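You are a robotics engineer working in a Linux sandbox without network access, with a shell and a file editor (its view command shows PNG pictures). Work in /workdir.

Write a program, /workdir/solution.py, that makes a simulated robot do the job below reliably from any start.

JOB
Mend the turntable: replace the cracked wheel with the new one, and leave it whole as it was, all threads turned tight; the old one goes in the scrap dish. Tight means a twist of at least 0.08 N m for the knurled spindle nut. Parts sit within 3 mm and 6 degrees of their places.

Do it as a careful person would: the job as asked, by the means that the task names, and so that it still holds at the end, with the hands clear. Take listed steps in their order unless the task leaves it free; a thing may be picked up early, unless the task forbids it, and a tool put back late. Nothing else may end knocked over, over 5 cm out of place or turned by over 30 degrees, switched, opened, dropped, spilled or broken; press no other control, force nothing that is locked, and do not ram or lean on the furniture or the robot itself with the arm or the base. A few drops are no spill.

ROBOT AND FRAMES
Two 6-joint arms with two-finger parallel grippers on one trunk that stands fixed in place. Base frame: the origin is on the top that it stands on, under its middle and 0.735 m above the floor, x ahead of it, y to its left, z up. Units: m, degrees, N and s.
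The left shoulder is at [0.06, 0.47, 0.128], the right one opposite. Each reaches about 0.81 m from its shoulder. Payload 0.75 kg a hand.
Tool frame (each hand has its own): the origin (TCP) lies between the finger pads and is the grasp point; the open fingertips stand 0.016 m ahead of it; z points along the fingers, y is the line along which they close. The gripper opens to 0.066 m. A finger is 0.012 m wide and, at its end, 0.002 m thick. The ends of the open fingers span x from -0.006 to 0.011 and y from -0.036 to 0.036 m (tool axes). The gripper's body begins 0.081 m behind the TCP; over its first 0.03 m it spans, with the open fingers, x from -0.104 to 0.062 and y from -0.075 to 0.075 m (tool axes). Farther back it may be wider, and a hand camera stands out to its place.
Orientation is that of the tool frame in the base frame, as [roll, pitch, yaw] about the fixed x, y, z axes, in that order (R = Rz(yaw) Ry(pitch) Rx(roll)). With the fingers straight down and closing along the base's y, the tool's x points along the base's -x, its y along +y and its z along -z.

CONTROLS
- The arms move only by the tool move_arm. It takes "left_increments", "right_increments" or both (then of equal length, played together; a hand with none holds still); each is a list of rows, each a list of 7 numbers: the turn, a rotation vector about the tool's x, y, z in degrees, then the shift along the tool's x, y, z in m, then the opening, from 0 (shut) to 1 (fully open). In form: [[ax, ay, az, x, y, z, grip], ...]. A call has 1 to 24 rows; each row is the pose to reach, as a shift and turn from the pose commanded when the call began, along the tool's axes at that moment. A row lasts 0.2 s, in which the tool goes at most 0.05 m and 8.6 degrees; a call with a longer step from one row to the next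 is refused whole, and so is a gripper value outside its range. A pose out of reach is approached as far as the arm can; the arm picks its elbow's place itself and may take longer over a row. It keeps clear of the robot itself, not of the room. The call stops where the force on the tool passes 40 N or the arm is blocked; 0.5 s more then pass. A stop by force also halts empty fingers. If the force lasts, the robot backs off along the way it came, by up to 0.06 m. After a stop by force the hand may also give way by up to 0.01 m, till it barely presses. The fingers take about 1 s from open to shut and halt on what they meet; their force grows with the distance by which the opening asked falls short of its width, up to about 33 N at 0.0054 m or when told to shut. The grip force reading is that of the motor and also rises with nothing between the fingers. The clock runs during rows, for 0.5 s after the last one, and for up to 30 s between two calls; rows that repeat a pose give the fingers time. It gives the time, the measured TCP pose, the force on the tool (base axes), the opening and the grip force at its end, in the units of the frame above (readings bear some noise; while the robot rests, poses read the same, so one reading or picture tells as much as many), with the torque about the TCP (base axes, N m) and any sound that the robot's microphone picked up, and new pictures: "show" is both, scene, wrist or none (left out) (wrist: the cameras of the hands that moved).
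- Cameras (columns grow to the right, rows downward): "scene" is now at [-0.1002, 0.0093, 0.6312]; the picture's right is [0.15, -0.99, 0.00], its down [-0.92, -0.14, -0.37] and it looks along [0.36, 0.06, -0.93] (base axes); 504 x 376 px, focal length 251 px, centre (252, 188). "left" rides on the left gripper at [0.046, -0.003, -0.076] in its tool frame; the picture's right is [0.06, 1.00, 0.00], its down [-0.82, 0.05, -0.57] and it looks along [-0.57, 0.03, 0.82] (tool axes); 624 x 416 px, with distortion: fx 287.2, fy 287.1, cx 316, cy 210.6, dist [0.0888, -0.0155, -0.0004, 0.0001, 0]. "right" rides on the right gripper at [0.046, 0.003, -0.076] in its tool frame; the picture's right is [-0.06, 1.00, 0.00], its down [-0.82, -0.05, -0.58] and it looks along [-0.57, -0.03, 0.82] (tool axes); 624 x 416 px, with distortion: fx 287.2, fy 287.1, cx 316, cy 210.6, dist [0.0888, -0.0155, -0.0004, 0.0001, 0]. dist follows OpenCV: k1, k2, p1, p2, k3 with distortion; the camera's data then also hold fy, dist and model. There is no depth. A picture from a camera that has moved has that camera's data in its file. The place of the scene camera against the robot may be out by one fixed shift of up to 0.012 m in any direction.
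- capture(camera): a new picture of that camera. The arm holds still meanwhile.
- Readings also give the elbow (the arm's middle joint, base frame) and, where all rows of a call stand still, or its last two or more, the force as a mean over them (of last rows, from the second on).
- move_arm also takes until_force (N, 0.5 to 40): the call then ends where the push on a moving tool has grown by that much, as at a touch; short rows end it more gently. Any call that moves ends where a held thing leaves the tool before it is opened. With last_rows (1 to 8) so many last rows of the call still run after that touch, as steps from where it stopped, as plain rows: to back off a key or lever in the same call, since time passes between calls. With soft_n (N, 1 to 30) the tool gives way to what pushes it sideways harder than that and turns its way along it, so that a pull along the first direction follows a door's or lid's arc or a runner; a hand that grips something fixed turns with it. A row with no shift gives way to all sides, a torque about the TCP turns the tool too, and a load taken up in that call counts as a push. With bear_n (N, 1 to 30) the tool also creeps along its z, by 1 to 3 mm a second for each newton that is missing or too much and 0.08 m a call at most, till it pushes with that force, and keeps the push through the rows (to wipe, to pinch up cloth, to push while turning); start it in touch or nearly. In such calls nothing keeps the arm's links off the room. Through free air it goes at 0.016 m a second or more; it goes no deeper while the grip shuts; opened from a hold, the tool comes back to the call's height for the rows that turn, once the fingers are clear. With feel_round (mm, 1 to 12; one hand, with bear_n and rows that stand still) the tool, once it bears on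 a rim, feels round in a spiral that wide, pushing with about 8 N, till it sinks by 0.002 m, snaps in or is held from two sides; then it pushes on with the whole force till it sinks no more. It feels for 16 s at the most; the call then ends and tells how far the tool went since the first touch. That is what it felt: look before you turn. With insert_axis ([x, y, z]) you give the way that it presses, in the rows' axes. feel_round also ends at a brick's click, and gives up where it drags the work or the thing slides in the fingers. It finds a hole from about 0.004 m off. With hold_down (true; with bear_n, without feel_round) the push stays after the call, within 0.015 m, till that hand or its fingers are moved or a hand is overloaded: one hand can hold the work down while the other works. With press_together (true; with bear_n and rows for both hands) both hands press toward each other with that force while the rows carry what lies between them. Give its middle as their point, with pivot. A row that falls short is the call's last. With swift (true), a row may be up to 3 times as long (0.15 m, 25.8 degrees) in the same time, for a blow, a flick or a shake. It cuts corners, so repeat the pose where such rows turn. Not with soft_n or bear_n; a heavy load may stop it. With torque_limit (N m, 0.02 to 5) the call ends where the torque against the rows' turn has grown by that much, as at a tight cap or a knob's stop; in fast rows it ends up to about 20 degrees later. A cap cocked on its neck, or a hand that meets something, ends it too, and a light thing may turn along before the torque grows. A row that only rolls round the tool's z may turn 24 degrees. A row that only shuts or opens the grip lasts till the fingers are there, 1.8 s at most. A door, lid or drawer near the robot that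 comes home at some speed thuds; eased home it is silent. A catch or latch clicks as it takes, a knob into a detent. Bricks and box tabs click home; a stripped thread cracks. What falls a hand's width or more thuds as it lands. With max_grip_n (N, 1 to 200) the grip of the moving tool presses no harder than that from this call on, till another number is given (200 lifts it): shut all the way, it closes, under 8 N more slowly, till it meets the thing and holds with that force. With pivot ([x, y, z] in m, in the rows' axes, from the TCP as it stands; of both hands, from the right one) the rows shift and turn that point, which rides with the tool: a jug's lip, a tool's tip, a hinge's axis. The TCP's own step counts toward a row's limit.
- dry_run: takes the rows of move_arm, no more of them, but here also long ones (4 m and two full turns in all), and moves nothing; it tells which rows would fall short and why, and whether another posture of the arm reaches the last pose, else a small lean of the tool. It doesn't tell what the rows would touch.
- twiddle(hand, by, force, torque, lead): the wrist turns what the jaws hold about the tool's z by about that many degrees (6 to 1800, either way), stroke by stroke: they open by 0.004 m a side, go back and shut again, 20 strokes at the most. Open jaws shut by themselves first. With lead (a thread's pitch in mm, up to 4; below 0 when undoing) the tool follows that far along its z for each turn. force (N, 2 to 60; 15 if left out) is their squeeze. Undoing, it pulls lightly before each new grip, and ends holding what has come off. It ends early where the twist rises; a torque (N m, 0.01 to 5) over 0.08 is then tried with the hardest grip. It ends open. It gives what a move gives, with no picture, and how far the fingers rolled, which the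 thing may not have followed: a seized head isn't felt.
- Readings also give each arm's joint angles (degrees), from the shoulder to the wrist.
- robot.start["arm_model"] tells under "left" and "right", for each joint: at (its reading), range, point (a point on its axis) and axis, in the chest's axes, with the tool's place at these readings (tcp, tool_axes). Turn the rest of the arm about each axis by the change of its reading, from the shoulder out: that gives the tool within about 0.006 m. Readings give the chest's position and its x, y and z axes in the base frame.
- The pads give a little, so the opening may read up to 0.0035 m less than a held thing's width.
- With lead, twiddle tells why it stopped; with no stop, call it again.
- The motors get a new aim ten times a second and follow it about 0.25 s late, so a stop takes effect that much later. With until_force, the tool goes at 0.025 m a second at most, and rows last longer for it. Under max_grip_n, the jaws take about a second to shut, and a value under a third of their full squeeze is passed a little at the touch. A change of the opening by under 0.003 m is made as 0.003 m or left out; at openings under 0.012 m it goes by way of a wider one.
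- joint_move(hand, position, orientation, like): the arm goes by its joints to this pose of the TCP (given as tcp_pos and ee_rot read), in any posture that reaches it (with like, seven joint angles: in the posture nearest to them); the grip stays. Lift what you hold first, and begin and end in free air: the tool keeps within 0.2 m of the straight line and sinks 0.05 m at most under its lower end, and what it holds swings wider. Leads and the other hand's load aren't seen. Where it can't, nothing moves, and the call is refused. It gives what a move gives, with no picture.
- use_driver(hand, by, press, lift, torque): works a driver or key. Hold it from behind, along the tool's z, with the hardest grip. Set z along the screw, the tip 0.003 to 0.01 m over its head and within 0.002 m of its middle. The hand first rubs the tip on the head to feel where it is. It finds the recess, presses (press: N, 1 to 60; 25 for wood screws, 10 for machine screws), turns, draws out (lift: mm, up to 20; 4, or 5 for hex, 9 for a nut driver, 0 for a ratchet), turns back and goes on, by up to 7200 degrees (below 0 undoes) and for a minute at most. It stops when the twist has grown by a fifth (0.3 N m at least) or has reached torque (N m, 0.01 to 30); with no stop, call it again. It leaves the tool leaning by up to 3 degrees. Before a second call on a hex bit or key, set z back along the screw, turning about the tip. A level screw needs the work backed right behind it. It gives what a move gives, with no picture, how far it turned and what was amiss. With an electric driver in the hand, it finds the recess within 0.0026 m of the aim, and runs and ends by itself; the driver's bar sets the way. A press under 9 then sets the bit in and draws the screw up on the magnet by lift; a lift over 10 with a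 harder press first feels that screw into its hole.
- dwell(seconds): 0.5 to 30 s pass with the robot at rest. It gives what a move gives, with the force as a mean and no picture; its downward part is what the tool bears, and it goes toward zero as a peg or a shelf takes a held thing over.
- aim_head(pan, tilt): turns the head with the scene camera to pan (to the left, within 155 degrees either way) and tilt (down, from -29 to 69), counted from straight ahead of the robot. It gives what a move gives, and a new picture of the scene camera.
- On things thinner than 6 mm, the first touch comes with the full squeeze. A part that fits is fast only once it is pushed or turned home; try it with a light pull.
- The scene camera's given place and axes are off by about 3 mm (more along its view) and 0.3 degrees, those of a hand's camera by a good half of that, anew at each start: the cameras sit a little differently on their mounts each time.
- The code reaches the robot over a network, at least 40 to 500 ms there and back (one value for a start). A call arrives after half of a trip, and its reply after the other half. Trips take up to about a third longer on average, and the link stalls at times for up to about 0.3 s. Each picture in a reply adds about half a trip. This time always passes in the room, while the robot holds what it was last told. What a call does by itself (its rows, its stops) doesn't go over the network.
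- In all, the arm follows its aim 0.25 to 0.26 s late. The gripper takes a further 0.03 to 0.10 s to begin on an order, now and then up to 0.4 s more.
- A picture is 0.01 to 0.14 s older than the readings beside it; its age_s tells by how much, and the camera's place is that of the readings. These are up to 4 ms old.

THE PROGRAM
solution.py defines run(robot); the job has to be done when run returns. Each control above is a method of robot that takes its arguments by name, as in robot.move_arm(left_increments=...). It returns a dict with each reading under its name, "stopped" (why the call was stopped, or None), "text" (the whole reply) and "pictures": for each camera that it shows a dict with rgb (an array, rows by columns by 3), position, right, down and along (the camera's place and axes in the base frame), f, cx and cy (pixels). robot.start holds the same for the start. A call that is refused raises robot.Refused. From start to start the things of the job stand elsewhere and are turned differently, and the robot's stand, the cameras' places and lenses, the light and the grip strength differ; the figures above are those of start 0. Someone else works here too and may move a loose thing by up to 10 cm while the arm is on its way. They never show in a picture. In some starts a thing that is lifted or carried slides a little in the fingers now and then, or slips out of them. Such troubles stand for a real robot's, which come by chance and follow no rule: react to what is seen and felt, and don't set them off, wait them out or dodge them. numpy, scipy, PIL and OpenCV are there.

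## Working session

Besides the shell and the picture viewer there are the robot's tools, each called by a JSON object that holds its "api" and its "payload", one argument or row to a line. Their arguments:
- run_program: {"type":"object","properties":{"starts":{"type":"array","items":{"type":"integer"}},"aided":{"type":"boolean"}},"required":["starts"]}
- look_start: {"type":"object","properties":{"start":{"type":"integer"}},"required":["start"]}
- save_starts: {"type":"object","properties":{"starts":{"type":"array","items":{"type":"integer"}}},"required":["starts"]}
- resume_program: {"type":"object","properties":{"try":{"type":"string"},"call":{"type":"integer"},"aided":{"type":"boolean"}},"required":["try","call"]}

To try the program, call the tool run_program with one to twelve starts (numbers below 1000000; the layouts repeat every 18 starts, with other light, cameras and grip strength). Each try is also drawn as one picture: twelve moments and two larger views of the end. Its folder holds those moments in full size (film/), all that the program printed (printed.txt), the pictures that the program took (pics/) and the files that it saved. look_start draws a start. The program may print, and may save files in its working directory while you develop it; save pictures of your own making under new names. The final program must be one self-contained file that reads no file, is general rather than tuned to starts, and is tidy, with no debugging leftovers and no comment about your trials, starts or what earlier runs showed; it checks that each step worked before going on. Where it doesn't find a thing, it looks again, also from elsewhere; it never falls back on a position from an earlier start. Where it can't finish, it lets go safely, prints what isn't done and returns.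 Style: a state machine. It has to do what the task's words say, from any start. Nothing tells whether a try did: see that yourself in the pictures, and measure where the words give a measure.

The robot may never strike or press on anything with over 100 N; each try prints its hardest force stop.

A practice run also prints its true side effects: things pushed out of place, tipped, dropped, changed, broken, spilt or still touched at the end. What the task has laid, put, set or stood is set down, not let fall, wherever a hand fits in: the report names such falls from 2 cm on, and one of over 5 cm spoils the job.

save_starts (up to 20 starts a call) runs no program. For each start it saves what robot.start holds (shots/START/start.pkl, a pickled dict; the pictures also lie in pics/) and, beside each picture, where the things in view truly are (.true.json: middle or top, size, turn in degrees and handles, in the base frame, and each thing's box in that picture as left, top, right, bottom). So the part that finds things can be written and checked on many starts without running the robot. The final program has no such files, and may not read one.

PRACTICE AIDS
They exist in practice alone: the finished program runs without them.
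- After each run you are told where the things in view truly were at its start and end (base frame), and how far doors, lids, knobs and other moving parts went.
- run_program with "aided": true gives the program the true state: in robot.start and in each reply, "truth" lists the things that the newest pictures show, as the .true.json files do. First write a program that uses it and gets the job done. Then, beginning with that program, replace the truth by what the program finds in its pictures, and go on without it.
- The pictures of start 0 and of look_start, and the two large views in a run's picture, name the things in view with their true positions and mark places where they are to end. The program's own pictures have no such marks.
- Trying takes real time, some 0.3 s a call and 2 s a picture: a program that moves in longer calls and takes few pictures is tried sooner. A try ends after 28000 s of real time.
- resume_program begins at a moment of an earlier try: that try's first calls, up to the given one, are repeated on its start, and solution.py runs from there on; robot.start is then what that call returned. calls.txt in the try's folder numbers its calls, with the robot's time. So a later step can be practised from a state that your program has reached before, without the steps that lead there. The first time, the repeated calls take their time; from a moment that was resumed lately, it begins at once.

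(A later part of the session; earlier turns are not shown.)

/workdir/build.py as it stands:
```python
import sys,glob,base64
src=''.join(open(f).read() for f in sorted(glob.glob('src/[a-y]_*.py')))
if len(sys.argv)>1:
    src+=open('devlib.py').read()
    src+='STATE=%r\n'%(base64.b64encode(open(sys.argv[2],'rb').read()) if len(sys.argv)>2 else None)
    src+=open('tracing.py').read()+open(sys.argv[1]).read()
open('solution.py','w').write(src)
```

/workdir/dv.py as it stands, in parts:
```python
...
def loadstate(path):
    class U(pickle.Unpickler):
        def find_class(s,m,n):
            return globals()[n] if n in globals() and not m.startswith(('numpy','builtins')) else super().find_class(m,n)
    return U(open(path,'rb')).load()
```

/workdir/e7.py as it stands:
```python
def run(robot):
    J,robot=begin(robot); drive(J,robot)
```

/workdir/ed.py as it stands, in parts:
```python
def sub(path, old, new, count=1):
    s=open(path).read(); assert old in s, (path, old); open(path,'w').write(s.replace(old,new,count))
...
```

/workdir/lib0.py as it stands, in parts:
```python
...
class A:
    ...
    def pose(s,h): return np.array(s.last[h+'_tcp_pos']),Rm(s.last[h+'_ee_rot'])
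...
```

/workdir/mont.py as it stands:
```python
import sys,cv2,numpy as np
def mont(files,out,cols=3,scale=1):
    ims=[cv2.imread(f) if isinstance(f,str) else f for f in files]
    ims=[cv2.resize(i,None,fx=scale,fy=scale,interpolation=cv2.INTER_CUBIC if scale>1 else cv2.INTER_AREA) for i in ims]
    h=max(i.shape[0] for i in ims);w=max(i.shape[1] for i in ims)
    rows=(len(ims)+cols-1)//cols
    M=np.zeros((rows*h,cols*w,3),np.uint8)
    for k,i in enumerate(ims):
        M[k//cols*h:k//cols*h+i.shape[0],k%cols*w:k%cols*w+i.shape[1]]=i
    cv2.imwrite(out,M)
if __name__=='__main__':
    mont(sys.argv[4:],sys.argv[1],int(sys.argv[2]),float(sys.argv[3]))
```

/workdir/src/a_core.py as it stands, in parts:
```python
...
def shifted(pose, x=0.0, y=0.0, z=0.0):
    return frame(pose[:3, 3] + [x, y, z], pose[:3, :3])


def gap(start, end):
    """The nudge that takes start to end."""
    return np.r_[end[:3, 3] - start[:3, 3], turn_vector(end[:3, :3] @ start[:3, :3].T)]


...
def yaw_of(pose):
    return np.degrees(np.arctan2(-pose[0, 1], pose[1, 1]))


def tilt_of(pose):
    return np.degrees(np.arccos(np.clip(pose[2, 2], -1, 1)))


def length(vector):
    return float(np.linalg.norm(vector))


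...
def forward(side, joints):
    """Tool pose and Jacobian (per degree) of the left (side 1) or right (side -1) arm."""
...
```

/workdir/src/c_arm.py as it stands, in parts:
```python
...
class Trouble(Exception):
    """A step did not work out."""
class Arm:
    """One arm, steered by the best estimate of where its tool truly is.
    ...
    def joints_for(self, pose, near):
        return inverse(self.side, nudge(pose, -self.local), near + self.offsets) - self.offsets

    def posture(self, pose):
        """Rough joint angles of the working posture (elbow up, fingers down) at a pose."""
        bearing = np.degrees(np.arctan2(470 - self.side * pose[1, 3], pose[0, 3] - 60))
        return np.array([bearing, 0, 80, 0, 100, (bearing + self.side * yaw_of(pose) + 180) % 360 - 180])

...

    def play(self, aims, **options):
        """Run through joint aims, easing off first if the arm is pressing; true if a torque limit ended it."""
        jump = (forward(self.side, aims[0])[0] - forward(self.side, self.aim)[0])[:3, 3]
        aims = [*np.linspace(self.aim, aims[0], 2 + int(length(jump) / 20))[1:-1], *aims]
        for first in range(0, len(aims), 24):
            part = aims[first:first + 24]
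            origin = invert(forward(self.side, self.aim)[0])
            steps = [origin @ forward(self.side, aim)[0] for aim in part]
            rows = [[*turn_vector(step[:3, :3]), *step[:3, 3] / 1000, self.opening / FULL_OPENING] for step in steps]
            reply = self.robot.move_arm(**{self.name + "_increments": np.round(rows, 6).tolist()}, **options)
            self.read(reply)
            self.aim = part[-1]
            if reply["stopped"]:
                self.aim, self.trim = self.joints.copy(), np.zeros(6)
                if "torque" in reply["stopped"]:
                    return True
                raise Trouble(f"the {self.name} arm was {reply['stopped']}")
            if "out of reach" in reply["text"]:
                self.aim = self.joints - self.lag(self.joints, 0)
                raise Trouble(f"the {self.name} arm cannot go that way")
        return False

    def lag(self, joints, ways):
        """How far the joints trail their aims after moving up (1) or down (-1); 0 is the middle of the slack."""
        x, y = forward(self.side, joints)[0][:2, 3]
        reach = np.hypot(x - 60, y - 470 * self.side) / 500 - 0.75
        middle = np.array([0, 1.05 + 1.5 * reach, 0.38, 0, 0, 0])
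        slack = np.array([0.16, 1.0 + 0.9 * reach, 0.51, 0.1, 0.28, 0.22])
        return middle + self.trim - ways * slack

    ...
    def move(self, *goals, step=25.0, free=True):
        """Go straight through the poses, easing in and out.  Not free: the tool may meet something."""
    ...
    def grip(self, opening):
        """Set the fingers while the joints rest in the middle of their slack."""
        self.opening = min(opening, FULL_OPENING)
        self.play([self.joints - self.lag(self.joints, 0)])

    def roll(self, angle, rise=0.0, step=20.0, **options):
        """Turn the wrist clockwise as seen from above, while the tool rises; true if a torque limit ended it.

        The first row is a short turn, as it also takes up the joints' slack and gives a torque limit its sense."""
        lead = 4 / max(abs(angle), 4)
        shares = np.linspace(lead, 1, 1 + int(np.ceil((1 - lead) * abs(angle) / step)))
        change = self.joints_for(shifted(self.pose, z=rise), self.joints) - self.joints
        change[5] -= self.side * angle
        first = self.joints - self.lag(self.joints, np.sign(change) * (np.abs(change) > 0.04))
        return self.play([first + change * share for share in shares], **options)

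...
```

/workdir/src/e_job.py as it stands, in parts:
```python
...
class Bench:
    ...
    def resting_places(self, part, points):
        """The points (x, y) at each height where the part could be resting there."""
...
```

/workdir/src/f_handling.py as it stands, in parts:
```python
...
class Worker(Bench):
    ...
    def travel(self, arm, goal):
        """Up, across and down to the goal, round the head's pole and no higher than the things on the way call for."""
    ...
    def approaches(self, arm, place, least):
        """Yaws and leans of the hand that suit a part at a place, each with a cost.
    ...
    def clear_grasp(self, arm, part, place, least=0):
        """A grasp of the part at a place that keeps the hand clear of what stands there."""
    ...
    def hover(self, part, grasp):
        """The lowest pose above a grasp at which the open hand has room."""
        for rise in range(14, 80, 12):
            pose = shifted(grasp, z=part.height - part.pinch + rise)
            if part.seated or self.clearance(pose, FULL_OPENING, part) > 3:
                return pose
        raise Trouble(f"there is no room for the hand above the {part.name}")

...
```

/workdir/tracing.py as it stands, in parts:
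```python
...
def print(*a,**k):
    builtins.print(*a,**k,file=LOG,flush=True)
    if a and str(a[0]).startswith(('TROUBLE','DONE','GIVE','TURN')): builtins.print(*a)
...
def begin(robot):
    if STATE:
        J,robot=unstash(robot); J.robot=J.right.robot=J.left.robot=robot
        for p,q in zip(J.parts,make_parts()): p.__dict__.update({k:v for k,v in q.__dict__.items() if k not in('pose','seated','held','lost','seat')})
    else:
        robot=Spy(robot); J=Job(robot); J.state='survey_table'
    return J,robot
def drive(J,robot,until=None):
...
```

{"api": "run_program", "payload": {
  "starts": [570,571,572,573,574,575,576,577,578,579,580,581]
}}

```text
start 570: the program ran to its end; ended at 668 s after 405 calls; force stops 0; side effects: none; picture: runs/051_start570/film.png
truly, at the start (base frame, m): turntable middle [0.206, -0.15, 0.054], turned 76.0 degrees; new wheel middle [0.262, 0.154, 0.017], turned 95.0 degrees; platter middle [0.198, -0.184, 0.08], turned 76.0 degrees; record weight middle [0.198, -0.184, 0.117], turned 76.0 degrees; turntable scrap top [0.013, 0.187, 0.004], turned 79.0 degrees; spares tray middle [0.224, 0.186, 0.006], turned 95.0 degrees
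truly, at the end (base frame, m): turntable middle [0.205, -0.153, 0.054], turned 76.0 degrees; new wheel middle [0.251, -0.163, 0.064], turned 94.0 degrees; platter middle [0.196, -0.187, 0.08], turned 76.0 degrees; record weight middle [0.198, -0.186, 0.117], turned 76.0 degrees; axle clip middle [0.251, -0.162, 0.074], turned 2.0 degrees; cracked wheel middle [0.011, 0.18, 0.009], turned 84.0 degrees; turntable scrap top [0.013, 0.184, 0.004], turned 79.0 degrees; spares tray middle [0.224, 0.186, 0.006], turned 95.0 degrees; scrap dish middle [0.013, 0.184, 0.011], turned 79.0 degrees
DONE

start 571: the program ran to its end; ended at 613 s after 397 calls; force stops 0; side effects: none; picture: runs/051_start571/film.png
truly, at the start (base frame, m): turntable middle [0.191, -0.13, 0.054], turned 89.0 degrees; new wheel middle [0.237, 0.153, 0.017], turned 84.0 degrees; platter middle [0.19, -0.165, 0.08], turned 89.0 degrees; record weight middle [0.19, -0.165, 0.117], turned 89.0 degrees; turntable scrap top [0.025, 0.216, 0.004], turned 67.0 degrees; spares tray middle [0.206, 0.192, 0.006], turned 84.0 degrees
truly, at the end (base frame, m): turntable middle [0.189, -0.134, 0.054], turned 88.0 degrees; new wheel middle [0.235, -0.134, 0.064], turned 84.0 degrees; platter middle [0.188, -0.169, 0.08], turned 88.0 degrees; record weight middle [0.187, -0.168, 0.117], turned 88.0 degrees; axle clip middle [0.235, -0.133, 0.074], turned 13.0 degrees; cracked wheel middle [0.026, 0.219, 0.009], turned 88.0 degrees; turntable scrap top [0.025, 0.215, 0.004], turned 67.0 degrees; spares tray middle [0.205, 0.192, 0.006], turned 84.0 degrees; scrap dish middle [0.025, 0.215, 0.011], turned 67.0 degrees
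DONE

start 572: the program ran to its end; ended at 799 s after 409 calls; force stops 0; side effects: none; picture: runs/051_start572/film.png
truly, at the start (base frame, m): turntable middle [0.188, -0.086, 0.054], turned 90.0 degrees; new wheel middle [0.246, 0.147, 0.017], turned 84.0 degrees; platter middle [0.188, -0.121, 0.08], turned 90.0 degrees; record weight middle [0.188, -0.121, 0.117], turned 90.0 degrees; turntable scrap top [0.002, 0.136, 0.004], turned 89.0 degrees; spares tray middle [0.215, 0.186, 0.006], turned 84.0 degrees; scrap dish middle [0.002, 0.136, 0.011], turned 89.0 degrees
truly, at the end (base frame, m): turntable middle [0.187, -0.09, 0.054], turned 89.0 degrees; new wheel middle [0.233, -0.089, 0.064], turned 85.0 degrees; platter middle [0.186, -0.125, 0.08], turned 89.0 degrees; record weight middle [0.186, -0.124, 0.117], turned 90.0 degrees; axle clip middle [0.233, -0.089, 0.074], turned 14.0 degrees; knurled spindle nut middle [0.186, -0.125, 0.106], turned -35.0 degrees; cracked wheel middle [0.005, 0.134, 0.009], turned 180.0 degrees; turntable scrap top [0.002, 0.136, 0.004], turned 89.0 degrees; spares tray middle [0.215, 0.186, 0.006], turned 84.0 degrees; scrap dish middle [0.002, 0.136, 0.011], turned 89.0 degrees
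DONE

start 573: the program ran to its end; ended at 699 s after 415 calls; force stops 0; side effects: none; picture: runs/051_start573/film.png
truly, at the start (base frame, m): turntable middle [0.208, -0.082, 0.054], turned 89.0 degrees; new wheel middle [0.242, 0.226, 0.017], turned 81.0 degrees; platter middle [0.207, -0.117, 0.08], turned 89.0 degrees; record weight middle [0.207, -0.117, 0.117], turned 89.0 degrees; turntable scrap top [0.025, 0.224, 0.004], turned 103.0 degrees; spares tray middle [0.213, 0.267, 0.006], turned 81.0 degrees; scrap dish middle [0.025, 0.224, 0.011], turned 103.0 degrees
truly, at the end (base frame, m): turntable middle [0.206, -0.085, 0.054], turned 88.0 degrees; new wheel middle [0.253, -0.084, 0.064], turned 82.0 degrees; platter middle [0.205, -0.12, 0.08], turned 88.0 degrees; record weight middle [0.205, -0.119, 0.117], turned 89.0 degrees; axle clip middle [0.253, -0.084, 0.074], turned 11.0 degrees; knurled spindle nut middle [0.205, -0.12, 0.106], turned -37.0 degrees; cracked wheel middle [0.026, 0.224, 0.009], turned 89.0 degrees; turntable scrap top [0.025, 0.223, 0.004], turned 103.0 degrees; spares tray middle [0.213, 0.267, 0.006], turned 81.0 degrees; scrap dish middle [0.025, 0.223, 0.011], turned 103.0 degrees
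DONE

start 574: the program ran to its end; ended at 754 s after 446 calls; force stops 0; side effects: none; picture: runs/051_start574/film.png
truly, at the start (base frame, m): turntable middle [0.212, -0.131, 0.054], turned 100.0 degrees; new wheel middle [0.239, 0.138, 0.017], turned 72.0 degrees; platter middle [0.218, -0.166, 0.08], turned 100.0 degrees; record weight middle [0.218, -0.166, 0.117], turned 100.0 degrees; turntable scrap top [0.019, 0.185, 0.004], turned 92.0 degrees
truly, at the end (base frame, m): turntable middle [0.21, -0.135, 0.054], turned 99.0 degrees; new wheel middle [0.256, -0.126, 0.064], turned 76.0 degrees; platter middle [0.216, -0.17, 0.08], turned 102.0 degrees; record weight middle [0.216, -0.169, 0.117], turned 101.0 degrees; axle clip middle [0.256, -0.126, 0.074], turned 23.0 degrees; cracked wheel middle [0.018, 0.189, 0.009], turned 99.0 degrees; turntable scrap top [0.019, 0.183, 0.004], turned 92.0 degrees; spares tray middle [0.217, 0.183, 0.006], turned 72.0 degrees; scrap dish middle [0.019, 0.183, 0.011], turned 92.0 degrees
TROUBLE #107 remove_platter the right arm was stopped in row 17 (right hand): the held thing left the tool; the commanded pose is now the measured one
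TROUBLE #296 fit_platter the right arm was stopped in row 5 (right hand): the held thing left the tool; the commanded pose is now the measured one
DONE

start 575: the program ran to its end; ended at 328 s after 212 calls; force stops 0; side effects: none; picture: runs/051_start575/film.png
truly, at the start (base frame, m): turntable middle [0.207, -0.165, 0.054], turned 104.0 degrees; new wheel middle [0.239, 0.166, 0.017], turned 95.0 degrees; platter middle [0.216, -0.199, 0.08], turned 104.0 degrees; record weight middle [0.216, -0.199, 0.117], turned 104.0 degrees; turntable scrap top [0.022, 0.199, 0.004], turned 108.0 degrees; spares tray middle [0.201, 0.198, 0.006], turned 95.0 degrees
truly, at the end (base frame, m): turntable middle [0.204, -0.17, 0.054], turned 103.0 degrees; new wheel middle [0.239, 0.166, 0.017], turned 95.0 degrees; platter middle [0.281, -0.472, 0.02], turned 102.0 degrees; record weight middle [0.006, -0.28, 0.017], turned 104.0 degrees; axle clip middle [0.225, -0.254, 0.057], turned 28.0 degrees; knurled spindle nut middle [-0.001, -0.197, 0.006], turned -124.0 degrees; cracked wheel middle [0.19, -0.133, 0.057], turned 103.0 degrees; turntable scrap top [0.022, 0.199, 0.004], turned 108.0 degrees; spares tray middle [0.201, 0.198, 0.006], turned 95.0 degrees; scrap dish middle [0.022, 0.199, 0.011], turned 108.0 degrees; turntable leaflet middle [-0.195, -0.089, 0.133], turned 94.0 degrees
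TROUBLE #186 scrap_old_wheel row 5 steps farther than a row can; nothing moved
TROUBLE #192 scrap_old_wheel row 6 steps farther than a row can; nothing moved
TROUBLE #197 scrap_old_wheel row 6 steps farther than a row can; nothing moved
TROUBLE #202 scrap_old_wheel row 6 steps farther than a row can; nothing moved
TROUBLE #207 scrap_old_wheel row 6 steps farther than a row can; nothing moved
GIVE UP

start 576: the program ran to its end; ended at 738 s after 451 calls; force stops 0; side effects: none; picture: runs/051_start576/film.png
truly, at the start (base frame, m): turntable middle [0.194, -0.124, 0.054], turned 102.0 degrees; new wheel middle [0.25, 0.163, 0.017], turned 80.0 degrees; platter middle [0.201, -0.158, 0.08], turned 102.0 degrees; record weight middle [0.201, -0.158, 0.117], turned 102.0 degrees; turntable scrap top [0.0, 0.194, 0.004], turned 73.0 degrees; spares tray middle [0.222, 0.203, 0.006], turned 80.0 degrees; scrap dish middle [0.0, 0.194, 0.011], turned 73.0 degrees
truly, at the end (base frame, m): turntable middle [0.193, -0.126, 0.054], turned 101.0 degrees; new wheel middle [0.238, -0.114, 0.064], turned 86.0 degrees; platter middle [0.2, -0.16, 0.08], turned 100.0 degrees; record weight middle [0.2, -0.159, 0.117], turned 101.0 degrees; axle clip middle [0.238, -0.115, 0.074], turned 25.0 degrees; knurled spindle nut middle [0.2, -0.16, 0.106], turned -12.0 degrees; cracked wheel middle [0.001, 0.19, 0.009], turned 109.0 degrees; turntable scrap top [0.001, 0.192, 0.004], turned 73.0 degrees; spares tray middle [0.222, 0.203, 0.006], turned 80.0 degrees; scrap dish middle [0.001, 0.192, 0.011], turned 73.0 degrees
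TROUBLE #121 remove_platter the platter does not sit well in the fingers
TROUBLE #123 remove_platter the right arm was stopped in row 1 (right hand): the held thing left the tool; the commanded pose is now the measured one
DONE

start 577: the program ran to its end; ended at 806 s after 407 calls; force stops 0; side effects: none; picture: runs/051_start577/film.png
truly, at the start (base frame, m): turntable middle [0.2, -0.124, 0.054], turned 83.0 degrees; new wheel middle [0.242, 0.125, 0.017], turned 73.0 degrees; platter middle [0.196, -0.159, 0.08], turned 83.0 degrees; record weight middle [0.196, -0.159, 0.117], turned 83.0 degrees; turntable scrap top [0.03, 0.214, 0.004], turned 72.0 degrees; spares tray middle [0.219, 0.169, 0.006], turned 73.0 degrees
truly, at the end (base frame, m): turntable middle [0.198, -0.13, 0.054], turned 82.0 degrees; new wheel middle [0.244, -0.134, 0.064], turned 69.0 degrees; platter middle [0.193, -0.165, 0.08], turned 81.0 degrees; record weight middle [0.193, -0.164, 0.117], turned 83.0 degrees; axle clip middle [0.244, -0.135, 0.074], turned 7.0 degrees; cracked wheel middle [0.032, 0.209, 0.009], turned 83.0 degrees; turntable scrap top [0.03, 0.213, 0.004], turned 72.0 degrees; spares tray middle [0.219, 0.169, 0.006], turned 73.0 degrees; scrap dish middle [0.03, 0.213, 0.011], turned 72.0 degrees
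DONE

start 578: the program ran to its end; ended at 737 s after 406 calls; force stops 0; side effects: none; picture: runs/051_start578/film.png
truly, at the start (base frame, m): turntable middle [0.192, -0.041, 0.054], turned 83.0 degrees; new wheel middle [0.248, 0.254, 0.017], turned 93.0 degrees; platter middle [0.188, -0.076, 0.08], turned 83.0 degrees; record weight middle [0.188, -0.076, 0.117], turned 83.0 degrees; turntable scrap top [0.031, 0.213, 0.004], turned 87.0 degrees; spares tray middle [0.211, 0.287, 0.006], turned 93.0 degrees; scrap dish middle [0.031, 0.213, 0.011], turned 87.0 degrees
truly, at the end (base frame, m): turntable middle [0.191, -0.045, 0.054], turned 82.0 degrees; new wheel middle [0.238, -0.049, 0.064], turned 94.0 degrees; platter middle [0.186, -0.08, 0.08], turned 82.0 degrees; record weight middle [0.186, -0.078, 0.117], turned 83.0 degrees; axle clip middle [0.238, -0.049, 0.074], turned 5.0 degrees; cracked wheel middle [0.032, 0.204, 0.009], turned 83.0 degrees; turntable scrap top [0.031, 0.211, 0.004], turned 87.0 degrees; spares tray middle [0.211, 0.286, 0.006], turned 93.0 degrees; scrap dish middle [0.031, 0.211, 0.011], turned 87.0 degrees
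DONE

start 579: the program ran to its end; ended at 738 s after 404 calls; force stops 0; side effects: none; picture: runs/051_start579/film.png
truly, at the start (base frame, m): turntable middle [0.213, -0.07, 0.054], turned 81.0 degrees; new wheel middle [0.264, 0.187, 0.017], turned 88.0 degrees; platter middle [0.208, -0.104, 0.08], turned 81.0 degrees; record weight middle [0.208, -0.104, 0.117], turned 81.0 degrees; turntable scrap top [0.069, 0.175, 0.004], turned 96.0 degrees; spares tray middle [0.23, 0.223, 0.006], turned 88.0 degrees; scrap dish middle [0.069, 0.175, 0.011], turned 96.0 degrees
truly, at the end (base frame, m): turntable middle [0.21, -0.077, 0.054], turned 80.0 degrees; new wheel middle [0.256, -0.084, 0.064], turned 89.0 degrees; platter middle [0.204, -0.112, 0.08], turned 80.0 degrees; record weight middle [0.204, -0.111, 0.117], turned 81.0 degrees; axle clip middle [0.257, -0.083, 0.074], turned 3.0 degrees; cracked wheel middle [0.067, 0.178, 0.009], turned 80.0 degrees; turntable scrap top [0.066, 0.175, 0.004], turned 96.0 degrees; spares tray middle [0.23, 0.223, 0.006], turned 88.0 degrees; scrap dish middle [0.066, 0.175, 0.011], turned 96.0 degrees
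DONE

start 580: the program ran to its end; ended at 725 s after 423 calls; force stops 0; side effects: none; picture: runs/051_start580/film.png
truly, at the start (base frame, m): turntable middle [0.189, -0.1, 0.054], turned 89.0 degrees; new wheel middle [0.257, 0.21, 0.017], turned 94.0 degrees; platter middle [0.188, -0.135, 0.08], turned 89.0 degrees; record weight middle [0.188, -0.135, 0.117], turned 89.0 degrees; turntable scrap top [0.016, 0.174, 0.004], turned 121.0 degrees; spares tray middle [0.22, 0.243, 0.006], turned 94.0 degrees; scrap dish middle [0.016, 0.174, 0.011], turned 121.0 degrees
truly, at the end (base frame, m): turntable middle [0.188, -0.102, 0.054], turned 89.0 degrees; new wheel middle [0.234, -0.102, 0.064], turned 94.0 degrees; platter middle [0.187, -0.138, 0.08], turned 89.0 degrees; record weight middle [0.186, -0.137, 0.117], turned 89.0 degrees; axle clip middle [0.234, -0.102, 0.074], turned 11.0 degrees; knurled spindle nut middle [0.187, -0.137, 0.106], turned -36.0 degrees; cracked wheel middle [0.012, 0.176, 0.009], turned 89.0 degrees; turntable scrap top [0.016, 0.174, 0.004], turned 121.0 degrees; spares tray middle [0.22, 0.243, 0.006], turned 94.0 degrees; scrap dish middle [0.016, 0.174, 0.011], turned 121.0 degrees
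DONE

start 581: the program ran to its end; ended at 650 s after 421 calls; force stops 0; side effects: none; picture: runs/051_start581/film.png
truly, at the start (base frame, m): turntable middle [0.186, -0.088, 0.054], turned 85.0 degrees; new wheel middle [0.247, 0.17, 0.017], turned 84.0 degrees; platter middle [0.183, -0.123, 0.08], turned 85.0 degrees; record weight middle [0.183, -0.123, 0.117], turned 85.0 degrees; turntable scrap top [0.042, 0.209, 0.004], turned 77.0 degrees; spares tray middle [0.216, 0.208, 0.006], turned 84.0 degrees; scrap dish middle [0.042, 0.209, 0.011], turned 77.0 degrees
truly, at the end (base frame, m): turntable middle [0.185, -0.09, 0.054], turned 85.0 degrees; new wheel middle [0.232, -0.092, 0.064], turned 85.0 degrees; platter middle [0.182, -0.125, 0.08], turned 84.0 degrees; record weight middle [0.183, -0.123, 0.117], turned 85.0 degrees; axle clip middle [0.232, -0.092, 0.074], turned 9.0 degrees; cracked wheel middle [0.042, 0.212, 0.009], turned 86.0 degrees; turntable scrap top [0.042, 0.209, 0.004], turned 77.0 degrees; spares tray middle [0.215, 0.208, 0.006], turned 84.0 degrees; scrap dish middle [0.042, 0.209, 0.011], turned 77.0 degrees
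DONE
```

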